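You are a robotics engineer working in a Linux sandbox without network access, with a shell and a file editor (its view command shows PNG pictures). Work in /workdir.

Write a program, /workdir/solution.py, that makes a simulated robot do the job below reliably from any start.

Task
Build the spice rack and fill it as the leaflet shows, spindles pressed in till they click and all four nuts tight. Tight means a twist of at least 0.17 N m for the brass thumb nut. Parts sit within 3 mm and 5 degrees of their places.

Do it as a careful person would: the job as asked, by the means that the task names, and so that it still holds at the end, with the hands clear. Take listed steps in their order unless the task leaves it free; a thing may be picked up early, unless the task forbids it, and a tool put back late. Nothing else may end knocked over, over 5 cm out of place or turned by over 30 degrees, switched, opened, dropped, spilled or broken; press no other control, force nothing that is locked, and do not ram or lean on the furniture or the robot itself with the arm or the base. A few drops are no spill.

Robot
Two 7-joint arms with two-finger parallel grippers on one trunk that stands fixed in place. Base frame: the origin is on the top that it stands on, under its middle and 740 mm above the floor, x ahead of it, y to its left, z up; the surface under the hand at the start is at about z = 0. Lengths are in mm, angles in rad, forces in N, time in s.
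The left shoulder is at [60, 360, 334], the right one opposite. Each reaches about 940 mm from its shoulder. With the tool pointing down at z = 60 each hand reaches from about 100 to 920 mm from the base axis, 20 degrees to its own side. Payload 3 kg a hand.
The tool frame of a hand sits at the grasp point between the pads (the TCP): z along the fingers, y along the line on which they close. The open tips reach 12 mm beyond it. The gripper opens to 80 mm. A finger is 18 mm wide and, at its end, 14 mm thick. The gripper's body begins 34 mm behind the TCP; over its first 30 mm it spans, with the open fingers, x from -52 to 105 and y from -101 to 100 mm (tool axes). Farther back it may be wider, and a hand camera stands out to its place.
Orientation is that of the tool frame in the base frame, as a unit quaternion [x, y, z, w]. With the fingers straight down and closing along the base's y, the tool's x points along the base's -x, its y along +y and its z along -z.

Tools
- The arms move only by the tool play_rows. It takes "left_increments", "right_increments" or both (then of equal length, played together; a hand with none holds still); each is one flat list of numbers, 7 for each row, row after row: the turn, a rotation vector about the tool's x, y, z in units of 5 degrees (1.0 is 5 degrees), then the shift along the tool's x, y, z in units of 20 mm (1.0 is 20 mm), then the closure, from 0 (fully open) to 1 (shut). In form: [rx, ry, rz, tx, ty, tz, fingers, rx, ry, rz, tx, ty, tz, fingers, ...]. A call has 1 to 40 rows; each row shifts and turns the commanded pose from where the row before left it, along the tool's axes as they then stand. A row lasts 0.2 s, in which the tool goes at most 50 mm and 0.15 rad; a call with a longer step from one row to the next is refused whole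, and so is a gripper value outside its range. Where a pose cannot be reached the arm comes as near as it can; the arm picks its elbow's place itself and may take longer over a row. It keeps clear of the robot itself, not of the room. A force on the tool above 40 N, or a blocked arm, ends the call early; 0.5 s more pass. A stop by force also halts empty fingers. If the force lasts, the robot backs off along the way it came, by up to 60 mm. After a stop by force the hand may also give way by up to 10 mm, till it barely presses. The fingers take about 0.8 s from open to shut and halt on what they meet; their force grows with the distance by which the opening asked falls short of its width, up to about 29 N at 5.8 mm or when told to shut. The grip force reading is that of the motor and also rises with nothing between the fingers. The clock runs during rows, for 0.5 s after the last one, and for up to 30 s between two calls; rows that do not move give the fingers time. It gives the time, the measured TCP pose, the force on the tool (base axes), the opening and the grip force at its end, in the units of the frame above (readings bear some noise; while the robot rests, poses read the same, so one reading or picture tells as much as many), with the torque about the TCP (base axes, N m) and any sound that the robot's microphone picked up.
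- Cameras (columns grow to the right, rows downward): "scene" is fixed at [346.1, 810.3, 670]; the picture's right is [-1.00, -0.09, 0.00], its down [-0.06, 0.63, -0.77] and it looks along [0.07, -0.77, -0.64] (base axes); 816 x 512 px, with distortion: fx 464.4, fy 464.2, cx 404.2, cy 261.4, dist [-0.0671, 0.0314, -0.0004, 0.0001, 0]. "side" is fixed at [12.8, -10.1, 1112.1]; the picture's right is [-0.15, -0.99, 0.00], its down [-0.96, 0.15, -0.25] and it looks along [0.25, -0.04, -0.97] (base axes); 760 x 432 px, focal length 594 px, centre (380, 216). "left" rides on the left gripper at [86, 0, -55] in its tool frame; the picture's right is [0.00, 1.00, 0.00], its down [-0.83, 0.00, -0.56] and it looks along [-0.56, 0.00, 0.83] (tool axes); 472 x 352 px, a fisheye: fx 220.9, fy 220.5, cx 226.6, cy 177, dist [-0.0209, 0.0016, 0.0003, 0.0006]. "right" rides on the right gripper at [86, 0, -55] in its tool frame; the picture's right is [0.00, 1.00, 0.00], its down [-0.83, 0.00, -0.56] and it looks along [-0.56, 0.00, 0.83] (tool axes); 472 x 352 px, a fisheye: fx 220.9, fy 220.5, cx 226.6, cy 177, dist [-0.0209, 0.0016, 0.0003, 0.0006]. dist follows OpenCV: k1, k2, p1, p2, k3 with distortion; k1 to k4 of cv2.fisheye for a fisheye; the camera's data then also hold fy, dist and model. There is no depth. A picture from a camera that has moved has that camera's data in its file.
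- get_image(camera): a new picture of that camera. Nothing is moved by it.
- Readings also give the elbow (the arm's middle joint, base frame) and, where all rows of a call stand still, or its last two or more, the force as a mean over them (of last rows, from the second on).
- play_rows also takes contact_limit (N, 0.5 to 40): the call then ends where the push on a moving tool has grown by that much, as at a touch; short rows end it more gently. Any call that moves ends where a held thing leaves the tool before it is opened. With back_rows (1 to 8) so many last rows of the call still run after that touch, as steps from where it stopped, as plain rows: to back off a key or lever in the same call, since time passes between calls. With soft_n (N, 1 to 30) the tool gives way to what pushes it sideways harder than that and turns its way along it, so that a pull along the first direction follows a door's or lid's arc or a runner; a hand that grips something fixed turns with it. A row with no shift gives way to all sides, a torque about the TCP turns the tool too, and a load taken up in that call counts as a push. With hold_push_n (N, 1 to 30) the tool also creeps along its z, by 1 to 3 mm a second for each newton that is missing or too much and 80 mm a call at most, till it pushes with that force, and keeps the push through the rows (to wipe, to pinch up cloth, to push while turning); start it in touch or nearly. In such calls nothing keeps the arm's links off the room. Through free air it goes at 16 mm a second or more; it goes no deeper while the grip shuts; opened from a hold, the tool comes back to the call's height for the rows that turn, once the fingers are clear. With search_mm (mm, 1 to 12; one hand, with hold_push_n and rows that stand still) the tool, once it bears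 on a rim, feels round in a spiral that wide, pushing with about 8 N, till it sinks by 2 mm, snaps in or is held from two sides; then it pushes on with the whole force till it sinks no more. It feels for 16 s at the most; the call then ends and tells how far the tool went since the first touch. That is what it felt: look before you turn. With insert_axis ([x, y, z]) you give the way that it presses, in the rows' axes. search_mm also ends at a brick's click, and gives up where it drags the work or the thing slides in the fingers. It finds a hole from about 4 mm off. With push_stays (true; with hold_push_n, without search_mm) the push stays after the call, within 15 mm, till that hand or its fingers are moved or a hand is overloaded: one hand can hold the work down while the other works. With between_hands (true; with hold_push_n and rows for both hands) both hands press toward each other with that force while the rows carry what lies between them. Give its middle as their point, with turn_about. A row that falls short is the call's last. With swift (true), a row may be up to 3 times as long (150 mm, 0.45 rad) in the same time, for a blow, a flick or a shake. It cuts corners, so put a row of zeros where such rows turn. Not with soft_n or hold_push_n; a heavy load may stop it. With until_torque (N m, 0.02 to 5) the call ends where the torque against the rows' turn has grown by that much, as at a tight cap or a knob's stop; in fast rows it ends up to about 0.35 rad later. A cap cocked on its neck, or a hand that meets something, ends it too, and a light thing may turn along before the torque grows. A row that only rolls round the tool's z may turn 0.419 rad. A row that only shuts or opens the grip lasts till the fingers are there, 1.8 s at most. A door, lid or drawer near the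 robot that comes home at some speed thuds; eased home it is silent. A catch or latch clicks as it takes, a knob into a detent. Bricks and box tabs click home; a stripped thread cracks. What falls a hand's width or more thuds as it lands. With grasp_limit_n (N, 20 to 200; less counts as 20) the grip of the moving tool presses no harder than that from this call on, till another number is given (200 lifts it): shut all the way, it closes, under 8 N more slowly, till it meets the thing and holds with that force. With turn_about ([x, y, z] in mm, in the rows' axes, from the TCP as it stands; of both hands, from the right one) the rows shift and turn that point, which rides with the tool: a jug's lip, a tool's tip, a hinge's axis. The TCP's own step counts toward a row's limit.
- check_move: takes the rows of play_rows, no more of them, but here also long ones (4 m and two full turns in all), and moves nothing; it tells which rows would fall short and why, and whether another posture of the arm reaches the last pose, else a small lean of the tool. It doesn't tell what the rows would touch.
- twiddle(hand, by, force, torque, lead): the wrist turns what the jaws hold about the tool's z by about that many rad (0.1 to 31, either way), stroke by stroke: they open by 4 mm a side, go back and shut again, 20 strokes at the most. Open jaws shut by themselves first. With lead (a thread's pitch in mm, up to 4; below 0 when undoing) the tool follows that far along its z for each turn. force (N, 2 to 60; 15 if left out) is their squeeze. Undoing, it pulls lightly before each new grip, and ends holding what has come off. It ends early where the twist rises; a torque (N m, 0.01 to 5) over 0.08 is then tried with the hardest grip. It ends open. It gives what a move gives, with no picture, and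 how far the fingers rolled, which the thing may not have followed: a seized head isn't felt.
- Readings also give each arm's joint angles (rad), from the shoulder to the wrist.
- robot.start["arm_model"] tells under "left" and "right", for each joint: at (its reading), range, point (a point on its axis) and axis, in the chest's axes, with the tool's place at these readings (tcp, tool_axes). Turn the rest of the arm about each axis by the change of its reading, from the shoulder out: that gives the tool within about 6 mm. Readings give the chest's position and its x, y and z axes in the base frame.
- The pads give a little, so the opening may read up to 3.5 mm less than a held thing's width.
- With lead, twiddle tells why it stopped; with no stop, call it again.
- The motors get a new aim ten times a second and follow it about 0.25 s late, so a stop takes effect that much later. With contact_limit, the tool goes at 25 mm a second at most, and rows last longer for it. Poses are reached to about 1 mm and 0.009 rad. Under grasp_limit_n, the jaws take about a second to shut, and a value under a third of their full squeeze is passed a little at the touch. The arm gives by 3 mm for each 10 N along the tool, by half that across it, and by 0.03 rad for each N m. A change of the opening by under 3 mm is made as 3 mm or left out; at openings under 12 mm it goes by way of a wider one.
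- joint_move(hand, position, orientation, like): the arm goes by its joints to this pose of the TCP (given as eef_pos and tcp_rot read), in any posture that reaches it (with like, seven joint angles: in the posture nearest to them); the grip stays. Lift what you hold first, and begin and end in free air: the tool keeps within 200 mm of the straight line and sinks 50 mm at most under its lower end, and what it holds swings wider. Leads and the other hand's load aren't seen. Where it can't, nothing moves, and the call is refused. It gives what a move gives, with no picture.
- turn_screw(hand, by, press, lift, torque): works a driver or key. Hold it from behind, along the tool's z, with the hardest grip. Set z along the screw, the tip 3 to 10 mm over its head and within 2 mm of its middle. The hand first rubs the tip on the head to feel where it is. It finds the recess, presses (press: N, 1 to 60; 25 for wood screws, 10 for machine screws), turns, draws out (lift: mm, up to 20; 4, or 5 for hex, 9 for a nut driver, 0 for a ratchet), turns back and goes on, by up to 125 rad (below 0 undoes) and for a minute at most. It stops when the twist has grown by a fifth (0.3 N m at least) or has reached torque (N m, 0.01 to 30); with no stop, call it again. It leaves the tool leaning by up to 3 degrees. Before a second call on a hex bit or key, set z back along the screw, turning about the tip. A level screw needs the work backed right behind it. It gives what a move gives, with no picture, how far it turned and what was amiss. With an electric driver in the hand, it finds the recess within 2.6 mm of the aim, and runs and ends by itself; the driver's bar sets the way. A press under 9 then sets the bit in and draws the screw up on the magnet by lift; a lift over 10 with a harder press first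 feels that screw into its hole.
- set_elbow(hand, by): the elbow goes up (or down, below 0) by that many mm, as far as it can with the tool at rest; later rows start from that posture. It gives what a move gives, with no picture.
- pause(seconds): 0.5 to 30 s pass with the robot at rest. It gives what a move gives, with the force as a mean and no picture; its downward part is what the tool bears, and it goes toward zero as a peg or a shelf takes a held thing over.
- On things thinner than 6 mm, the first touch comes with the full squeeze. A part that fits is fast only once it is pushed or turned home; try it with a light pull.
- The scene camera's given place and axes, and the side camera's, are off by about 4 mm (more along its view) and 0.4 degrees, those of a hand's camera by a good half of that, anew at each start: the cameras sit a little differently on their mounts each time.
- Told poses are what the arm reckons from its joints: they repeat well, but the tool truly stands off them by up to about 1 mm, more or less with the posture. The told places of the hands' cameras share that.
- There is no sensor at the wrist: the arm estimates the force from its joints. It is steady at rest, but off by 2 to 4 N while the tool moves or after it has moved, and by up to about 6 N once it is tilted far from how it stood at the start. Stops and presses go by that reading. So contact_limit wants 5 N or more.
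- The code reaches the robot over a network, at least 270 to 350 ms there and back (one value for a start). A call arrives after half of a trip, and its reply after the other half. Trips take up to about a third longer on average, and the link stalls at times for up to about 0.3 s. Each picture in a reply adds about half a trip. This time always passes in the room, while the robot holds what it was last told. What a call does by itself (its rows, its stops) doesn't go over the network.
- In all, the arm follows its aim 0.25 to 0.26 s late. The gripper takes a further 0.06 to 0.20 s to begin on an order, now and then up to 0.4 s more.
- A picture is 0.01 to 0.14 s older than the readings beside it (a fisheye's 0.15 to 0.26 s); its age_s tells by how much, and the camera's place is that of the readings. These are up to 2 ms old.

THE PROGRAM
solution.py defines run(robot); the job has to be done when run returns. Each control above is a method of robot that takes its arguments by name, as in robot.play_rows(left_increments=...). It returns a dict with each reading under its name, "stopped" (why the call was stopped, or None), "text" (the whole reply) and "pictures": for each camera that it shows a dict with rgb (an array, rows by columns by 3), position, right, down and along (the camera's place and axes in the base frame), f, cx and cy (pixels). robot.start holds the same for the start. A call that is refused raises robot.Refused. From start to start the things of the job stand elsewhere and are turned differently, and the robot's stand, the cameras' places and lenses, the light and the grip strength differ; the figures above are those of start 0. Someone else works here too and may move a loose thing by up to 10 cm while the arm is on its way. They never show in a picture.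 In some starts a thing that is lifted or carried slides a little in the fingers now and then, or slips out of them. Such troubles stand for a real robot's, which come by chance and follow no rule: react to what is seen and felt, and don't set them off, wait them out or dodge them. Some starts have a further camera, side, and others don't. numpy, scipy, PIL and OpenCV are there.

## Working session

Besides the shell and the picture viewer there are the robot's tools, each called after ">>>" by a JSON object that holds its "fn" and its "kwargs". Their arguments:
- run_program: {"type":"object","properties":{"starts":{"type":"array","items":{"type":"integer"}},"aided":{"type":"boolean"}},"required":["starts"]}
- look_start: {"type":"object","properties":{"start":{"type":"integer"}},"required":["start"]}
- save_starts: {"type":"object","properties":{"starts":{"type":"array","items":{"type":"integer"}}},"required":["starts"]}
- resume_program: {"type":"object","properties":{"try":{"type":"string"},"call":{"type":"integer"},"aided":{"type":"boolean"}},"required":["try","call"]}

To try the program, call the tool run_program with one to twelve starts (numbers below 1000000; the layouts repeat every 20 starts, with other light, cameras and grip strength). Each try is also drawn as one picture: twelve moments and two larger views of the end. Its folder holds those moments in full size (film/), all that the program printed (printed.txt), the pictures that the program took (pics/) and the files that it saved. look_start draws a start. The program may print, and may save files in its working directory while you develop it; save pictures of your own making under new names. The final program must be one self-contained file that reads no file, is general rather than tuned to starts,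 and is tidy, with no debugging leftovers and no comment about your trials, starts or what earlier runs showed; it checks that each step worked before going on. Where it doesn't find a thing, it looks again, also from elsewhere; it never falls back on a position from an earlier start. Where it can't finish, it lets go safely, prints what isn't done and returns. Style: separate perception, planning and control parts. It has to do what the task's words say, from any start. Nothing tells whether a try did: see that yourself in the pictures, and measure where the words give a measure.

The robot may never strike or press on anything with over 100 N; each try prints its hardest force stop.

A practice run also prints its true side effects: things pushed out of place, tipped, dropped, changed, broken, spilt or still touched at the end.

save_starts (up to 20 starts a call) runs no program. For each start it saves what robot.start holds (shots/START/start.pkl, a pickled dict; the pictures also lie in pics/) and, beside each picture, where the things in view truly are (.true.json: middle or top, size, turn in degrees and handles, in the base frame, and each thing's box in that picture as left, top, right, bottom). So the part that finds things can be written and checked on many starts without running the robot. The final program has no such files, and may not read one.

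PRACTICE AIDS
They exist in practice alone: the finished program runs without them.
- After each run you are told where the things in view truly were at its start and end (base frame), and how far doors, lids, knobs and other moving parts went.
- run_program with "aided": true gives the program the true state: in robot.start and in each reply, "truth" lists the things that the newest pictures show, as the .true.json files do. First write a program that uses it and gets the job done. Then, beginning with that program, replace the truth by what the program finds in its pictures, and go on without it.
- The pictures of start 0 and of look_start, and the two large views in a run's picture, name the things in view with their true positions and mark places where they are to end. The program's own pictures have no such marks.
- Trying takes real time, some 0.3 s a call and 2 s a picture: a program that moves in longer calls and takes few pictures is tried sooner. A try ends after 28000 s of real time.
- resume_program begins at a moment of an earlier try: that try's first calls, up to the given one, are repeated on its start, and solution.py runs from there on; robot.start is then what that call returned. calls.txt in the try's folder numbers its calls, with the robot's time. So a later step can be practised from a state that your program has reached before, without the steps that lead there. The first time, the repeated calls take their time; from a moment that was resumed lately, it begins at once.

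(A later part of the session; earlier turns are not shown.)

```bash
cd /workdir; cat src/c1_fit.py src/c2_search.py
```

```text
# ======================================================================================================
# Perception: fitting the parts' outlines to pictures
# ======================================================================================================

def rim_of(solid, eye, spacing):
    """Points on the outline of a solid as seen from the eye, and the outline's direction at each."""
    o, half = solid.local(eye), solid.half
    points, tangents = [np.zeros((0, 3))], [np.zeros((0, 3))]

    def add_line(middle, axis, reach):
        count = int(np.clip(2 * reach / spacing, 1, 60))
        along = np.eye(3)[axis]
        points.append(middle + ((np.arange(count) + 0.5) / count * 2 - 1)[:, None] * reach * 0.97 * along)
        tangents.append(np.tile(along, (count, 1)))

    if solid.is_round:
        angles = np.linspace(0, 2 * np.pi, int(np.clip(2 * np.pi * half[0] / spacing, 10, 60)), endpoint=False)
        out = np.column_stack([np.cos(angles), np.sin(angles), 0 * angles])
        for side in (-1, 1):
            edge = (out @ o > half[0]) != (side * o[2] > half[2])
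            points.append(out[edge] * half[0] + (0, 0, side * half[2]))
            tangents.append(np.cross((0, 0, 1), out[edge]))
            if np.hypot(o[0], o[1]) > half[0]:
                angle = np.arctan2(o[1], o[0]) + side * np.arccos(half[0] / np.hypot(o[0], o[1]))
                add_line(half[0] * np.array([np.cos(angle), np.sin(angle), 0]), 2, half[2])
    else:
        for axis, first, second in ((0, 1, 2), (1, 2, 0), (2, 0, 1)):
            for a, b in ((1, 1), (1, -1), (-1, 1), (-1, -1)):
                if (a * o[first] > half[first]) != (b * o[second] > half[second]) and half[axis] > 1:
                    add_line(a * half[first] * np.eye(3)[first] + b * half[second] * np.eye(3)[second], axis, half[axis])
    return carry(solid.frame, np.concatenate(points)), np.concatenate(tangents) @ solid.frame[:3, :3].T


class Edges:
    """Where a picture shows a thing's outline against the table, next to where the model has it."""

    def __init__(self, view, solids, others, reach, images):
        self.view = view
        eye, focal = view.eye, view.lens.focal[0]
        rows = [np.zeros((0, 7))]
        for solid in solids:
            if solid.colour is None:
                continue
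            spacing = 2.5 * max(solid.distance(eye[None])[0], 60) / focal
            points, tangents = rim_of(solid, eye, spacing)
            outward = unit(np.cross(tangents, points - eye))
            outward *= np.sign(((points - solid.frame[:3, 3]) * outward).sum(1))[:, None]
            ranges = np.linalg.norm(points - eye, axis=1)
            rays = unit(unit(points - eye) + np.array([-2.5, 0.7, 2, 4])[:, None, None] / focal * outward)
            foreign = nearest_hit(eye, rays, others)
            clear = (view.shows(points, 4) & (foreign[0] > ranges) & np.isinf(foreign[1:]).all(0)
                     & np.isinf(nearest_hit(eye, rays[1:], solids)).all(0))
            if not clear.any():
                continue
            points, tangents, outward = points[clear], tangents[clear], outward[clear]
            pixels = view.pixels(points)
            along = unit(view.pixels(points + 0.1 * tangents) - pixels)
            normals = view.pixels(points + 0.1 * outward) - pixels
            normals = unit(normals - (normals * along).sum(1, keepdims=True) * along)
            if (view, solid.colour) not in images:
                images[view, solid.colour] = view.contrast(solid.colour)
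            offsets, found = self._search(images[view, solid.colour], pixels, normals, reach)
            rows.append(np.column_stack([points, normals, (normals * pixels).sum(1) + offsets, found]))
        rows = np.concatenate(rows)
        self.points, self.normals, self.places, self.found = rows[:, :3], rows[:, 3:5], rows[:, 5], rows[:, 6] > 0

    @staticmethod
    def _search(image, pixels, normals, reach):
        steps = np.arange(-reach - 3, reach + 3.1, 0.5)
        profiles = sample(image, pixels[:, None] + steps[:, None] * normals[:, None])
        inside, outside = (profiles[:, 1:-11] + profiles[:, 3:-9]) / 2, (profiles[:, 9:-3] + profiles[:, 11:-1]) / 2
        fall = profiles[:, 5:-7] - profiles[:, 7:-5]
        merit = np.minimum(inside, 0.9) - 1.5 * np.abs(outside) + fall - 0.25 * np.abs(steps[6:-6]) / reach
        best, rows = merit.argmax(1), np.arange(len(pixels))
        window = best[:, None] + np.arange(2, 11)
        drops = np.maximum(profiles[rows[:, None], window - 1] - profiles[rows[:, None], window + 1], 0) ** 2
        offsets = (drops * steps[window]).sum(1) / (drops.sum(1) + 1e-9)
        return offsets, (inside - outside)[rows, best] > np.maximum(0.25, np.abs(outside[rows, best]) * 0.8)

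    def misses(self, motion, camera):
        pixels = self.view.pixels(carry(motion, self.points), camera)
        return self.places - (self.normals * pixels).sum(1)


def small_motion(values):
    """A pose from three shifts and three turns, the turns in mm at a lever of 100 mm."""
    return pose(values[:3], Rotation.from_rotvec(np.asarray(values[3:]) / 100).as_matrix())


STANDING = (15, 15, 0, 0, 0, 15)
STANDING_ROUND = (15, 15, 0, 0, 0, 0)


class Fit:
    """The pose at which a shape's outline best matches the views.

    `freedom` tells how far each of the six ways of moving (about `pivot`) may be off. With `in_hand` the
    pose is relative to the tool. With `calibrate` the seat of the views' camera is corrected as well.
    """

    def __init__(self, shape, frame, views, others, freedom, reaches=(8, 4, 2, 2), pivot=None, in_hand=False,
                 calibrate=False):
        self.frame, self.share, self.count = frame, 0.0, 0
        pivot = pose(frame[:3, 3]) if pivot is None else pivot
        limits = np.array([*freedom, *(np.array([3, 3, 3, 0.6, 0.6, 0.6]) * calibrate), 0.4], float)
        free = np.flatnonzero(limits)
        values, images = np.zeros(13), {}
        self.doubt = limits[:6].copy()
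        lens, seat = views[0].lens, views[0].lens.error
        bases = [view.tool if in_hand else np.eye(4) for view in views]

        def motion(v):
            return pivot @ small_motion(v[:6]) @ inverse(pivot)

        for reach in reaches:
            undo = inverse(motion(values))
            edges = [Edges(view, [s.moved(base @ self.frame) for s in shape], others + view.hand(loaded=not in_hand),
                           reach, images) for view, base in zip(views, bases)]
            found = np.concatenate([e.found for e in edges])
            self.count = len(found)
            if found.sum() < 6:
                self.share = 0.0
                break

            def misses(v):
                step, error = motion(v) @ undo, seat @ small_motion(v[6:12])
                return np.concatenate([e.misses(base @ step @ inverse(base), e.view.told @ error if calibrate else None)
                                       for e, base in zip(edges, bases)]) - v[12]

            now = misses(values)
            slopes = np.column_stack([(now - misses(values + 0.1 * np.eye(13)[i])) / 0.1 for i in free])
            change = np.zeros(len(free))
            for scale in (reach / 2, reach / 3, reach / 4, reach / 4):
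                weights = found / (1 + ((now - slopes @ change) / scale) ** 2) ** 2
                normal = (slopes.T * weights) @ slopes + np.diag(limits[free] ** -2.0)
                change = np.linalg.solve(normal, (slopes.T * weights) @ now - values[free] / limits[free] ** 2)
            values[free] += change
            self.frame = motion(values) @ frame
            if calibrate:
                lens.error = seat @ small_motion(values[6:12])
            self.share = float(np.mean(found & (np.abs(now - slopes @ change) < 1.2)))
            spread = np.zeros(13)
            spread[free] = np.sqrt(np.diag(np.linalg.inv(normal)))
            self.doubt = spread[:6]
        self.values = values


# ======================================================================================================
# Perception: searching the table
# ======================================================================================================

CELL = 4.0
WHOLE_TABLE = ((-90, 690), (-780, 780))


class Search:
    """Maps of where some views show things standing on the table, with what is known already left out.

    A spot lies under a thing only if the whole column over it has the thing's colour, so that even a
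    single view gives a footprint.
    """

    def __init__(self, views, fixed, area=WHOLE_TABLE):
        self.views = views
        self.grid = np.stack(np.meshgrid(*(np.arange(*span, CELL) for span in area)), -1)
        self.sight = {view: view.sight(view.hand(4.0) + fixed, view.limbs) for view in views}
        self.unexplained = {view: np.ones_like(self.sight[view], bool) for view in views}
        self.rays, self.images = {}, {}

    def leave_out(self, solids):
        for view in self.views:
            sight = view.sight(solids)
            self.sight[view] = np.minimum(self.sight[view], sight)
            self.unexplained[view] &= sight == FAR

    def _slice(self, view, z, colour):
        """For the grid at a height: whether the view can tell, the colour's likeness and the table's."""
        if (view, z) not in self.rays:
            points = np.dstack([self.grid, np.full(self.grid.shape[:2], z)])
            pixels = np.clip(np.round(view.pixels(points)), 0, view.lens.size - 1)
            self.rays[view, z] = ((pixels[..., 1] * view.lens.size[0] + pixels[..., 0]).astype(np.int32),
                                  np.linalg.norm(points - view.eye, axis=-1).astype(np.int16))
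        for name in (colour, 'table'):
            if (view, name) not in self.images:
                self.images[view, name] = view.likeness(name)
        pixels, distances = self.rays[view, z]
        seen = self.sight[view].take(pixels) > distances
        if colour == 'warm':
            seen &= self.unexplained[view].take(pixels)
        return seen, self.images[view, colour].take(pixels), seen * self.images[view, 'table'].take(pixels)

    def footprints(self, colour, low, high):
        """Near 1 where the colour fills the heights from low to high, near -1 on bare table."""
        heights = sorted({round(z) for z in np.linspace(low, high, 2 + int((high - low) / 25))})
        total, weight = 0.0, 0.03
        for view in self.views:
            seen, like, bare = zip(*(self._slice(view, z, colour) for z in heights))
            seen, like, bare = np.min(seen, 0), np.min(like, 0), np.max(bare, 0)
            nearness = np.float32(300) / self.rays[view, heights[0]][1]
            nearness *= nearness * nearness
            total = total + nearness * (seen * like - bare)
            weight = weight + nearness * np.maximum(seen, bare)
        return (total / weight).astype(np.float32)

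    def peaks(self, scores, count, spacing):
        """The indices of the highest scores that lie at least the spacing apart."""
        scores, found = scores.copy(), []
        for _ in range(count):
            found.append(np.unravel_index(scores.argmax(), scores.shape))
            scores[np.linalg.norm(self.grid - self.grid[found[-1]], axis=-1) < spacing] = -np.inf
        return found

    def candidates(self, shape, count, widest_yaw, before=None):
        """The likeliest poses of a shape on the table, each with a score up to 1; last comes the pose that it had before."""
        bulk = [solid for solid in shape if solid.extent[0] * solid.extent[1] > 70] or shape[:1]
        solids = [solid for solid in bulk if solid.colour]
        insets = [2 if is_upright(s.frame) or not s.is_round else 0.4 * s.half[0] for s in solids]
        spans = [s.frame[2, 3] + (s.extent[2] - inset) * np.array([-1, 1]) for s, inset in zip(solids, insets)]
        maps = [self.footprints(solid.colour, *span) for solid, span in zip(solids, spans)]
        ground = self.footprints(solids[0].colour, 2, np.max(spans))
        reach = max(np.linalg.norm(solid.frame[:2, 3]) + np.linalg.norm(solid.extent[:2]) for solid in bulk)
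        steps = CELL * np.arange(-int(reach / CELL) - 5, int(reach / CELL) + 6)
        spots = np.stack([*np.meshgrid(steps, steps), np.zeros((len(steps),) * 2)], -1)
        turns = 0 if all(s.is_round and is_upright(s.frame) for s in solids) else int(widest_yaw * (reach + 13) / 7)
        yaws = (0 if before is None else yaw_of(before)) + np.arange(-turns, max(turns, 1)) * widest_yaw / max(turns, 1)

        def mean_over(area, values):
            return cv2.filter2D(values, -1, (area / area.sum()).astype(np.float32), borderType=cv2.BORDER_CONSTANT)

        scores = []
        for yaw in yaws:
            turned = carry(turn(z=-yaw), spots)
            distances = {solid: solid.distance(turned + (0, 0, solid.frame[2, 3])) for solid in bulk}
            cores = [distances[solid] < -min(4, 0.4 * solid.extent[:2].min()) for solid in solids]
            inside = np.average([mean_over(*pair) for pair in zip(cores, maps)], 0, [core.sum() ** 0.5 for core in cores])
            around = -mean_over(np.abs(np.min(list(distances.values()), 0) - 8) < 5, ground)
            scores.append(np.minimum(inside, (inside + 2 * around) / 3))
        best, which = np.max(scores, 0), np.argmax(scores, 0)
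        offers = [(best[i], on_table(*self.grid[i], yaws[which[i]])) for i in self.peaks(best, count, 20)]
        if before is not None:
            offers.append((scores[turns].flat[np.linalg.norm(self.grid - before[:2, 3], axis=-1).argmin()], before))
        return offers

    def diagram(self):
        """A score, the leaflet's pose, and the colours of its row of jar lids from left to right."""
        height, pitch = DIAGRAM_DISCS[0, 2], DIAGRAM_DISCS[1, 0] - DIAGRAM_DISCS[0, 0]
        maps = {colour: cv2.GaussianBlur(self.footprints(colour, height, height), (0, 0), 1.2) for colour in COLOURS}
        best = (-np.inf, None, None)
        for red, green in itertools.product(*(self.peaks(maps[colour], 8, 25) for colour in ('red', 'green'))):
            for order in itertools.permutations(COLOURS):
                step = (self.grid[green] - self.grid[red]) / (order.index('green') - order.index('red'))
                row = self.grid[red] + np.outer(np.arange(4) - order.index('red'), step)
                facing = step[0] * row[0, 1] > step[1] * row[0, 0]
                if facing and abs(np.linalg.norm(step) - pitch) < 7:
                    cells = (row - self.grid[0, 0]) / CELL
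                    score = np.mean([sample(maps[colour], cell[None, None])[0, 0] for colour, cell in zip(order, cells)])
                    if score > best[0]:
                        middle = on_table(*row.mean(0), np.arctan2(step[1], step[0]))
                        best = (score, middle @ shift(*-DIAGRAM_DISCS.mean(0)[:2]), order)
        return best


def darkness(views, frame, spots, plain_spots, others):
    """By how much some spots of a part look darker than others that pair with them, as a logarithm."""
    total, weight = 0.0, 1e-30
    points = carry(frame, [spots, plain_spots])
    for view in views:
        ranges = np.linalg.norm(points[0] - view.eye, axis=-1)
        weights = view.sees(points, others).all(0) * ((view.eye[2] - points[0, :, 2]) / ranges ** 2) ** 4
        values = np.log(sample(view.relative()[..., 0].copy(), view.pixels(points)) + 0.05)
        total, weight = total + weights @ (values[1] - values[0]), weight + weights.sum()
    return total / weight


def bare_share(views, solid, others):
    """The share of a solid's top in whose place the views show bare table."""
    spans = np.maximum(solid.half[:2] * (0.7 if solid.is_round else 1) - 4, 0)
    grid = np.meshgrid(*(np.linspace(-span, span, int(span / 6) + 2) for span in spans), solid.half[2] - 3)
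    points = carry(solid.frame, np.stack(grid, -1).reshape(-1, 3))
    total, weight = 0.0, 0.2
    for view in views:
        seen = view.sees(points, others) * np.minimum(250 / np.linalg.norm(points - view.eye, axis=1), 1) ** 3
        if seen.any():
            total += (seen * sample(view.likeness('table'), view.pixels(points)[None])[0]).mean()
            weight += seen.mean()
    return total / weight


class Bench:
    """What is believed about the things on the table, kept up to date from views."""

    def __init__(self, fixed):
        self.fixed, self.jar_order = fixed, None
        self.leaflet, self.shelf, self.holder = Thing('leaflet'), Thing('shelf'), Thing('holder')
        self.landmarks = [self.leaflet, *(Thing(f'{colour} jar') for colour in COLOURS), self.shelf]
        self.things = [*self.landmarks, self.holder, Thing('back board', shift(z=16), self.holder),
                       *(Thing('spindle', shift(x, 48, 6), self.holder) for x in (-50, 0, 50)),
                       *map(Thing, ['grooved rail', 'bored rail'] + 2 * ['end board'] + 4 * ['nut'])]

    def of(self, kind):
        return [thing for thing in self.things if thing.kind == kind]

    def missing(self):
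        return [thing for thing in self.things if thing.missing]

    def loose(self):
        """The parts that stand on the table by themselves."""
        return [thing for thing in self.things if thing.support is None and not thing.missing
                and thing not in (self.leaflet, self.shelf, self.holder)]

    def solids(self, *without):
        """The solids of all things in known places, but for some things and what they support."""
        return [solid for thing in self.things if not thing.root.missing and thing not in without
                and thing.root not in without for solid in thing.solids()]

    def outline(self, thing, frame):
        """The shape of a thing together with what it supports, and with the marks that tell it when it lies."""
        marks = [] if is_upright(frame) else BANDS.get(thing.kind, [])
        return thing.shape + marks + [s.moved(part.place) for part in self.things if part.support is thing for s in part.shape]

    def fit(self, thing, frame, views, reaches=(8, 4, 2, 2), **options):
        freedom = STANDING_ROUND if thing.shape[0].is_round and is_upright(frame) else STANDING
        return Fit(self.outline(thing, frame), frame, views, self.fixed + self.solids(thing), freedom, reaches, **options)

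    def refine(self, things, views, least_share=0.5):
        for thing in things:
            fit = self.fit(thing, thing.frame, views, (3, 2))
            if fit.share > least_share and fit.count > 15:
                thing.place = fit.frame

    def calibrate(self, views):
        """Corrects the seat of one hand's camera, and the shelf's place, from views all round the shelf."""
        fit = self.fit(self.shelf, self.shelf.frame, views, (10, 6, 3, 2, 2), calibrate=len(views) > 2)
        note(f'calibrated {np.round(fit.values[6:], 1)} {fit.share:.2f}', 2)
        self.shelf.place = fit.frame

    def bareness(self, thing, views):
        return bare_share(views, thing.solids()[0], self.fixed + self.solids(thing))

    def take_stock(self, views, wanted):
        """Searches the whole table for those of the wanted things that are missing, or are not in their places."""
        for thing in self.loose():
            thing.missing = thing in wanted and self.bareness(thing, views) > 0.6
        search = Search(views, self.fixed)
        search.leave_out(self.solids())
        for thing in [thing for thing in wanted if thing.missing]:
            thing.fallen = thing.place is not None and len(STANCES[thing.kind]) > 1
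            if thing is self.leaflet:
                score, frame, self.jar_order = search.diagram()
                note(f'leaflet {score:.2f} {self.jar_order}', 2)
                if score > 0.45:
                    thing.place, thing.missing = self.fit(thing, frame, views).frame, False
            else:
                self._spot(thing, search, (4, 2, 2))
            if not thing.missing:
                search.leave_out([s for part in self.things if part.root is thing for s in part.solids()])

    def _spot(self, thing, search, reaches):
        """Takes the best of the places and stances that a search offers for a thing, if it is good enough."""
        best, before, was = 0.75, None, UPRIGHT
        if thing.place is not None:
            before, was = thing.footing, thing.stance
        widest_yaw = np.pi if thing is self.holder and before is None else np.pi / 2
        for index in range(len(STANCES[thing.kind])) if thing.fallen else [was]:
            stance = STANCES[thing.kind][index]
            offers = search.candidates([s.moved(stance) for s in self.outline(thing, stance)], 3, widest_yaw, before)
            for score, frame in offers:
                if score > max(0.35, offers[0][0] - 0.15) or frame is before and score > 0:
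                    fit = self.fit(thing, frame @ stance, search.views, reaches)
                    merit = score + 0.6 * fit.share + (0.02 if thing.fallen else 0.15) * (frame is before and index == was)
                    note(f'  spot {thing.kind} {index} {score:.2f} {fit.share:.2f} {np.round(fit.frame[:2, 3])}', 3)
                    if merit > best and (fit.share > 0.3 or fit.count < 15):
                        best, thing.place, thing.missing = merit, fit.frame, False

    def tell_apart(self, shelf_views, views):
        """Settles on which side of the shelf the groove lies, and which rail is the bored one."""
        side = [(x, STUD_Y, SHELF_TOP) for x in (-100, -84, -28, 28, 84, 100)]
        groove = darkness(shelf_views, self.shelf.frame, side, np.multiply(side, (1, -1, 1)), self.fixed + self.solids(self.shelf))
        if groove < 0:
            self.shelf.place = self.shelf.place @ turn(z=np.pi)
        rails = sorted(self.of('grooved rail') + self.of('bored rail'), key=lambda rail: self.holes(rail, views))
        rails[0].kind, rails[1].kind = 'grooved rail', 'bored rail'
        note(f'groove {groove:.2f} holes {np.round([self.holes(r, views) for r in rails], 2)}', 2)

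    def holes(self, rail, views):
        """How plainly a rail shows the three holes of the bored one."""
        spots = [(x, 0, 10) for x in SPINDLE_X]
        return darkness(views, rail.frame, spots, np.add(spots, (20, 0, 0)), self.fixed + self.solids(rail))

    def examine(self, thing, views):
        """Settles from close by what the look at the whole left open about a part that is to be taken."""
        if thing.kind == 'back board' and thing.support is self.holder:
            fit = Fit(thing.shape, thing.frame, views, self.fixed + self.solids(thing), (6, 0.7, 0, 0, 0, 0.5), pivot=thing.frame)
            note(f'  board {np.round(fit.values[[0, 1, 5]], 1)} {fit.share:.2f}', 3)
            thing.place = inverse(self.holder.frame) @ fit.frame

    def follow_up(self, views, target, point=None):
        """Finds the target anew near its place, and checks the things round a point; gives those that are gone."""
        bareness = {target: 1.0} if target else {}
        near = []
        for thing in self.things if point is not None else ():
            if thing.support is None and not thing.missing and thing not in (self.leaflet, target):
                distance = thing.solids()[0].distance(point)
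                share = self.bareness(thing, views) if distance < 230 else 0
                if share > 0.25:
                    bareness[thing] = share
                elif distance < 130:
                    near.append(thing)
        for thing in bareness:
            thing.missing = True
        for thing, share in bareness.items():
            reach = 130 + np.linalg.norm(thing.solids()[0].extent[:2])
            search = Search(views, self.fixed, [(middle - reach, middle + reach) for middle in thing.place[:2, 3]])
            search.leave_out(self.solids())
            self._spot(thing, search, (8, 4, 2, 2))
            thing.missing &= bool(share > 0.6)
        self.refine(near, views, 0.7)
        return [thing for thing in bareness if thing.missing]

    def place_in_hand(self, thing, views):
        """Where a held part sits in the tool frame, if it has plainly slid down or swung; else None."""
        down = -thing.place[:3, 2]
        pivot = pose(rotation=np.column_stack([np.cross((0, 1, 0), down), (0, 1, 0), down]))
        swings = 0.5 if thing.kind == 'nut' or 'jar' in thing.kind else 10
        others = self.fixed + self.solids()
        still = Fit(thing.shape, thing.place, views, others, np.full(6, 0.02), (2,), pivot, in_hand=True)
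        fit = Fit(thing.shape, thing.place, views, others, (0.5, 0.5, 8, 0.5, swings, 0.5), (14, 10, 8, 4, 4, 2, 2), pivot, in_hand=True)
        slid, swung = fit.values[2] - 1.3, fit.values[4] / 100
        note(f'  load z {slid:.1f} pitch {np.degrees(swung):.1f} {still.share:.2f}>{fit.share:.2f} n{fit.count}', 3)
        slid *= slid > (1.8 if 'rail' in thing.kind else 4.2)
        swung *= slid > 0 or abs(swung) > min(3 / thing.shape[0].half[0], 0.13)
        if fit.share > max(0.75, still.share + 0.15) and fit.count > 20 and (slid or swung):
            note('  LOAD MOVED', 2)
            return pivot @ shift(z=slid) @ turn(y=swung) @ inverse(pivot) @ thing.place
        return None

    def let_fall(self, thing, frame, support, place, seat):
        """A part that fell from the frame is expected at its last place on a support if it hung over that."""
        thing.place, thing.support, thing.seat, thing.fallen = place, support, seat, True
        if support is None or np.linalg.norm(thing.frame[:2, 3] - frame[:2, 3]) > 10:
            thing.place, thing.support, thing.seat = on_table(*frame[:2, 3], yaw_of(frame)), None, None
            thing.missing = True
        self.things.append(thing)

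    def not_there(self, thing):
        """The jaws did not get a thing: one that has fallen is then not where it was expected."""
        if thing.fallen and thing.support:
            thing.place, thing.support, thing.seat = on_table(*thing.frame[:2, 3], yaw_of(thing.frame)), None, None
            thing.missing = True
```

```bash
cd /workdir; cat src/h_job.py
```

```text
# ======================================================================================================
# The job
# ======================================================================================================

ATTEMPTS = 7
RUN_DOWN_TORQUE, FINAL_TORQUES, THREAD_LEAD = 0.12, (0.26, 0.22, 0.2), 1.0


class Changed(Setback):
    """The table or the load is not as the plan took it to be."""
    weight = 0.4


class Lost(Setback):
    """A look over the whole table did not show a thing."""
    weight = 2.5


class Blocked(Setback):
    """The load cannot be set down where it was meant to go."""


@contextmanager
def blaming(arm, stop):
    """Makes later plans shun the stop's posture if the moves there go wrong."""
    try:
        yield
    except Changed:
        raise
    except Setback:
        arm.chain.failed.append(stop.postures[1])
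        raise


class Job:
    """Carries out the leaflet's steps and checks each of them."""

    def __init__(self, robot):
        readings = dict(robot.start)
        self.arms = left, right = [Arm(robot, name, readings) for name in ('left', 'right')]
        left.other, right.other = right, left
        self.bench = Bench(POLE + left.chain.stand + right.chain.stand)
        self.planner, self.navigator = Planner(self.arms, self.bench), Navigator(self.bench)
        self.seats, self.filled, self.misfits, self.berth = seats_of(COLOURS), [], 0, None

    # Getting about and looking

    def go(self, arm, posture):
        if np.abs(arm.posture - posture).max() > 0.01:
            route = self.navigator.route(arm, posture)
            if route is None:
                raise Setback(f'the {arm.name} arm finds no way')
            arm.follow(route)

    def make_way(self, arm, postures):
        for rest in self.navigator.ways_aside(arm, postures, arm.hand()):
            route = self.navigator.route(arm.other, rest)
            if route is not None:
                return arm.other.follow(route)

    def view_from(self, arm, posture):
        """The view from a posture, in a list that is empty if the arm cannot get there."""
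        route = None if posture is None else self.navigator.route(arm, posture)
        if route is None:
            return []
        arm.follow(route)
        return [arm.look()]

    def look_round(self, arm, stop, point):
        """Looks at a point from the side, and then from above the stop, where the arm stays."""
        views = self.view_from(arm, self.navigator.side_view(arm, stop.postures[0], point))
        self.go(arm, stop.postures[0])
        return views + [arm.look()]

    def survey(self, wanted):
        """Looks over the table from above, and from further places as long as a wanted thing is missing."""
        views = []
        for spots in self.navigator.lookouts():
            for arm in self.arms:
                side = np.sign(arm.chain.shoulder[1])
                self.make_way(arm, [resting_postures(arm.chain)[5]])
                for x, y in spots:
                    views += self.view_from(arm, self.navigator.lookout(arm, x, side * y))
            self.bench.take_stock(views, wanted)
            if not any(thing.missing for thing in wanted):
                return views
        raise Lost('not found: ' + ', '.join(thing.kind for thing in wanted if thing.missing))

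    def get_bearings(self):
        """Finds everything, and learns from the shelf how each hand's camera truly sits."""
        bench = self.bench
        for arm in self.arms:
            arm.line(raised(arm.tool, max(LOOKOUT_HEIGHT - arm.tool[2, 3], 0)), 45)
        views = self.survey(bench.landmarks)
        close = []
        for arm in self.arms[::-1]:
            postures = self.navigator.round_of(arm, bench.shelf.frame)
            if len(postures):
                self.make_way(arm, postures)
                own = [view for posture in postures for view in self.view_from(arm, posture)]
                if own:
                    self.relocate(own, bench.shelf)
                    bench.calibrate(own)
                close += own
        bench.refine(bench.loose(), views)
        bench.take_stock(views, bench.things)
        if bench.missing():
            views += self.survey(bench.things)
        bench.tell_apart(close or views, views)
        self.seats = seats_of(bench.jar_order)
        return True

    def relocate(self, views, target, point=None):
        """Brings the bench up to date from the views; nothing that they should show may be gone."""
        for thing in self.bench.follow_up(views, target, point):
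            raise Changed(f'the {thing.kind} is not where it was')

    def confirm(self, arm, planned, tool, opening, thing):
        """Makes sure that a pose of the tool, as the last look has it, is still near the plan and free."""
        distance, angle = apart(planned, tool)
        gap = self.planner.space(arm, thing).hand_gaps(tool[None], hand_spheres(opening))[0]
        if distance > 15 or angle > 0.15 or gap < 0.5:
            raise Changed('the way down is not as planned')

    # Taking up and setting down

    def approach(self, transfer):
        """Lowers the open jaws round a thing, after a look at how it stands; gives the pose that they were to take."""
        arm, thing, stop, hold = transfer.arm, transfer.thing, transfer.start, transfer.hold
        self.make_way(arm, [*stop.postures, *transfer.end.postures])
        if abs(arm.opening - hold.wide) > 3:
            arm.open_to(hold.wide)
        planned = stop.frame @ transfer.grasp
        grasp = inverse(thing.frame) @ planned
        views = self.look_round(arm, stop, planned[:3, 3])
        self.relocate(views, thing.root, planned[:3, 3])
        self.bench.examine(thing, views)
        tool = thing.frame @ grasp
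        self.confirm(arm, planned, tool, hold.wide, thing)
        arm.line(raised(tool, arm.aim[2, 3] - tool[2, 3]))
        if arm.line(tool, 10, contact_limit=12) and apart(tool, arm.tool)[0] > 3:
            self.bench.not_there(thing)
            raise Setback(f'the fingers met something above the {thing.kind}')
        return tool

    def take(self, transfer):
        arm, thing = transfer.arm, transfer.thing
        tool = self.approach(transfer)
        self.grip(transfer)
        miss = inverse(arm.tool) @ tool
        note(f'  grip {arm.opening:.1f} miss {np.round(miss[:3, 3], 1)}', 3)
        self.berth = (thing.support, thing.place, thing.seat)
        arm.hold, arm.taken_from = transfer.hold, None if thing.support else thing.place
        self.bench.things.remove(thing)
        thing.place = shift(miss[0, 3], 0, miss[2, 3]) @ turn(y=rotation_vector(miss[:3, :3])[1]) @ inverse(transfer.grasp)
        thing.support, thing.seat, arm.load = None, None, thing
        arm.line(raised(arm.aim, 20), 6)
        self.rise(arm, transfer.start)

    def grip(self, transfer):
        arm, thing = transfer.arm, transfer.thing
        arm.open_to(0)
        if abs(arm.opening - transfer.hold.width) > 3:
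            note(f'  grip {arm.opening:.1f}', 3)
            self.bench.not_there(thing)
            raise Setback(f'the jaws did not close on the {thing.kind}')
        thing.fallen = False

    def check_grip(self, arm):
        """Gives up a load that has left the jaws."""
        if arm.load and arm.opening < arm.hold.width - 5:
            thing, arm.load = arm.load, None
            self.bench.let_fall(thing, arm.tool @ thing.place, *self.berth)
            raise Changed(f'the {thing.kind} slipped out of the jaws')

    def measure_load(self, arm, views):
        """Sees whether the held part has slid or swung in the jaws."""
        place = self.bench.place_in_hand(arm.load, views)
        if place is not None:
            arm.load.place = place
            for view in views:
                view.load = arm.held()

    def bring(self, arm, goal, seat=None):
        """Carries the load over its goal and looks; gives the stop there and the pose that the part is to take."""
        thing, bench, opening = arm.load, self.bench, arm.hold.loose
        grasp = inverse(thing.place)
        stop = self.planner.stops(arm, thing, arm.hold, goal, grasp[None], opening, seat, near=arm.posture)[0]
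        if not np.isfinite(stop.cost):
            raise Blocked(f'the {thing.kind} cannot be set down as it is held')
        variant = inverse(bench.shelf.frame) @ stop.frame if seat else None
        point = raised(stop.frame, seat.entry if seat else 0)[:3, 3]
        with blaming(arm, stop):
            self.make_way(arm, stop.postures)
            views = self.look_round(arm, stop, point)
        self.check_grip(arm)
        self.measure_load(arm, views)
        self.relocate(views, bench.shelf if seat else None, point)
        frame = bench.shelf.frame @ variant if seat else stop.frame
        self.confirm(arm, stop.frame @ grasp, frame @ inverse(thing.place), opening, thing)
        return stop, frame

    def lower(self, arm, frame, entry):
        """Lets the load down till it bears on something."""
        tool = frame @ inverse(arm.load.place)
        arm.line(raised(tool, arm.aim[2, 3] - tool[2, 3]))
        if not arm.line(raised(tool, entry + 10), 10, contact_limit=12):
            way = np.concatenate([np.arange(entry + 6, 7, -5), np.arange(6, -4.5, -2)])
            arm.play([raised(tool, height) for height in way], contact_limit=8)
        self.check_grip(arm)
        note(f'  down {np.round((inverse(frame) @ arm.tool @ arm.load.place)[:3, 3], 1)}', 3)

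    @staticmethod
    def height(arm, frame):
        """How far above the frame the load stands."""
        return (arm.tool @ arm.load.place)[2, 3] - frame[2, 3]

    def let_go(self, arm, place, support=None, seat=None):
        thing, arm.load = arm.load, None
        thing.place, thing.support, thing.seat = place, support, seat
        self.bench.things.append(thing)
        arm.aim = raised(arm.tool, 0.5)
        arm.open_to(arm.hold.loose)
        return thing

    def rise(self, arm, stop):
        arm.line(raised(arm.aim, max(arm.chain.forward(stop.postures[0])[0, 2, 3] - arm.aim[2, 3], 5)), 20)
        self.check_grip(arm)

    def put_by(self, arm, spot):
        """Sets the load down on the table."""
        stop, frame = self.bring(arm, spot)
        if not self.planner.has_room(arm.load, frame):
            raise Blocked('the spot on the table is taken')
        with blaming(arm, stop):
            self.lower(arm, frame, 0)
        if self.height(arm, frame) > 12:
            self.rise(arm, stop)
            raise Blocked('the spot on the table is not free')
        self.let_go(arm, spot)
        self.rise(arm, stop)

    def unload(self, arm):
        """Puts the load down on any free spot."""
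        for spot in self.planner.spots_for_load(arm):
            with suppress(Blocked):
                return self.put_by(arm, spot)
        raise Setback(f'there is no place for the {arm.load.kind}')

    # Building

    def insert(self, arm, seat):
        """Puts the load into its seat and makes it fast there; a part that will not go in is put by, to be taken anew."""
        shelf = self.bench.shelf
        stop, frame = self.bring(arm, shelf.frame @ seat.place, seat)
        self.berth = (shelf, raised(seat.place, seat.resting), seat)
        with blaming(arm, stop):
            arm.sounds.clear()
            self.lower(arm, frame, seat.entry)
            went_in = self.click_home(arm, frame, seat) if seat.kind == 'spindle' else self.settle(arm, frame, seat)
        if not went_in:
            self.misfits += 1
            arm.load.fallen = True
            arm.chain.failed.append(stop.postures[1])
            self.rise(arm, stop)
            if seat.kind not in UNSTEADY or self.misfits % 3 == 0:
                self.unload(arm)
            raise Setback(f'the {seat.kind} did not go in')
        grasp = inverse(arm.load.place)
        thing = self.let_go(arm, self.berth[1], shelf, seat)
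        if seat.kind != 'nut' or can_twirl(grasp):
            self.make_fast(arm, thing, stop)
        self.rise(arm, stop)

    def feel_down(self, arm, frame, enough):
        """Feels for the way in wherever the load rests on a rim, till it is low enough or gets no lower."""
        before = np.inf
        while enough < self.height(arm, frame) < before - 1.5:
            before = self.height(arm, frame)
            arm.feel_in(10, min(4 + 2 * self.misfits, 9))
            if self.height(arm, frame) > enough:
                arm.line(raised(arm.aim, -self.height(arm, frame) - 3), 4, contact_limit=8)
            self.check_grip(arm)
            note(f'  felt {np.round((inverse(frame) @ arm.tool @ arm.load.place)[:3, 3], 1)}', 2)

    def settle(self, arm, frame, seat):
        """Tells whether the load has come down on its seat."""
        self.feel_down(arm, frame, seat.resting + 1.3)
        return -3.5 < self.height(arm, frame) - seat.resting < 2.4

    def click_home(self, arm, frame, seat):
        """Presses a spindle whose peg has found its hole; tells whether it clicked."""
        self.feel_down(arm, frame, seat.entry - 3)
        for force in (25, 34):
            if not arm.heard_click() and self.height(arm, frame) < seat.entry - 3:
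                arm.line(raised(arm.aim, -self.height(arm, frame) - 12), 2, contact_limit=force)
                note(f'  pushed {self.height(arm, frame):.1f}', 3)
        return arm.heard_click()

    def run_down(self, arm, nut):
        """Turns the nut between the jaws till it bears on the rail, with the hand following it down."""
        middle, stopped = arm.tool[:2, 3], ''
        for _ in range(4):
            left = nut.place[2, 3] - nut.seat.place[2, 3]
            stopped, angle = arm.twiddle(min(2 * np.pi * left / THREAD_LEAD + 6, 16.0), RUN_DOWN_TORQUE, lead=THREAD_LEAD)
            nut.place = raised(nut.place, -min(angle / (2 * np.pi) * THREAD_LEAD, left))
            note(f'  nut {angle:.1f} {np.round(arm.tool[:3, 3] - (*middle, nut.frame[2, 3] + NUT_HEIGHT), 1)}', 3)
            across = np.zeros(2) if stopped else np.clip(middle - arm.tool[:2, 3], -3, 3)
            arm.line(shift(*across, nut.frame[2, 3] + NUT_HEIGHT - arm.tool[2, 3]) @ arm.aim)
            if stopped:
                break
        if 'twist' not in stopped or nut.place[2, 3] > nut.seat.place[2, 3] + 2:
            raise Setback('the nut did not run down')

    @staticmethod
    def tighten(arm):
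        """Tightens the nut between the jaws with as high a torque as the pads will carry."""
        for torque in FINAL_TORQUES:
            stopped, _ = arm.twiddle(0.45, torque, force=60.0)
            if 'twist' in stopped:
                return
            if stopped:
                break
            arm.open_to(36)
            arm.quarter_roll()
        raise Setback('the nut did not come tight')

    def make_fast(self, arm, thing, stop):
        """Finishes a step whose part is in its seat, between the jaws."""
        if thing.kind == 'nut':
            with blaming(arm, stop):
                self.run_down(arm, thing)
                self.tighten(arm)
        thing.place, thing.fitted = thing.seat.place, True
        self.filled.append(thing.seat)

    def carry_out(self, transfer):
        note(f'{transfer.thing.kind} by {transfer.arm.name} cost {transfer.cost:.1f} stance {transfer.thing.stance} tilt {tilt_of(DOWN @ transfer.start.frame @ transfer.grasp):.1f}>{tilt_of(DOWN @ transfer.end.frame @ transfer.grasp):.1f} x {transfer.grasp[0, 3]:.0f}' + ('' if transfer.seat else f' to {np.round(transfer.end.frame[:2, 3])}'), 2)
        arm, thing = transfer.arm, transfer.thing
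        if thing.kind == 'nut' and thing.seat and thing.seat is transfer.seat:
            with blaming(arm, transfer.start):
                self.approach(transfer)
                self.grip(transfer)
            self.make_fast(arm, thing, transfer.start)
            return self.rise(arm, transfer.start)
        with blaming(arm, transfer.start):
            self.take(transfer)
        if transfer.seat:
            self.insert(arm, transfer.seat)
        else:
            self.put_by(arm, transfer.goal)

    # The order of the work

    def persist(self, step):
        """Repeats a step, getting clear after each setback, till it says that it is done."""
        setbacks = 0
        for _ in range(4 * ATTEMPTS):
            try:
                if step():
                    return
            except Setback as setback:
                note(f'SETBACK {setback}', 1)
                setbacks += setback.weight
                if setbacks >= ATTEMPTS:
                    raise
                self.get_clear()
        raise Setback('too many moves were needed')

    def get_clear(self):
        """Opens jaws that hold nothing, and lifts both hands above the parts."""
        for arm in self.arms:
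            with suppress(Setback):
                self.check_grip(arm)
            with suppress(Setback):
                arm.aim = arm.tool
                if not arm.load and arm.closure > 0.95:
                    arm.open_to(max(arm.opening + 14, 30))
                hand = arm.hand()
                lowest = (carry(arm.tool, hand[:, :3])[:, 2] - hand[:, 3]).min()
                if lowest < CEILING - 15:
                    arm.line(raised(arm.aim, CEILING - lowest), 15)

    def regroup(self):
        """Empties the hands and finds what has gone astray."""
        for arm in self.arms:
            if arm.load:
                self.unload(arm)
        if self.bench.missing():
            self.survey(self.bench.things)

    def move_shelf(self, site):
        self.regroup()
        transfer = self.planner.towards_site(site)
        if transfer:
            self.carry_out(transfer)
        return transfer is None or transfer.thing is self.bench.shelf

    def free_parts(self):
        self.regroup()
        transfer = self.planner.hemmed_in(self.seats)
        if transfer:
            self.carry_out(transfer)
        return transfer is None

    def fill(self, seat):
        if seat not in self.filled:
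            bearer = next((arm for arm in self.arms if arm.load and arm.load.kind == seat.kind), None)
            if bearer:
                if self.bench.missing():
                    self.survey(self.bench.things)
                try:
                    self.insert(bearer, seat)
                except Blocked:
                    self.unload(bearer)
            else:
                self.regroup()
                transfer = self.planner.next_transfer(seat)
                if transfer is None:
                    raise Setback(f'no hand gets the {seat.kind} to its place')
                self.carry_out(transfer)
        return seat in self.filled

    def work(self):
        self.persist(self.get_bearings)
        site = self.planner.better_site(self.seats)
        with suppress(Setback):
            if site is not None:
                self.persist(lambda: self.move_shelf(site))
            self.persist(self.free_parts)
        for seat in self.seats:
            self.get_clear()
            self.persist(lambda: self.fill(seat))
            self.misfits = 0
            for arm in self.arms:
                arm.chain.failed.clear()

    def withdraw(self):
        """Puts down whatever is still held, and takes both hands away from the table."""
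        for arm in 3 * self.arms:
            self.get_clear()
            with suppress(Setback):
                if arm.load:
                    self.unload(arm)
                self.go(arm, resting_postures(arm.chain)[0])


def run(robot):
    job = Job(robot)
    try:
        job.work()
    except Setback as setback:
        print(f'Stopped, because {setback}.')
    finally:
        job.withdraw()
        undone = [seat.kind for seat in job.seats if seat not in job.filled]
        print('Not done: ' + ', '.join(undone) if undone else 'The rack is built and filled.')
```

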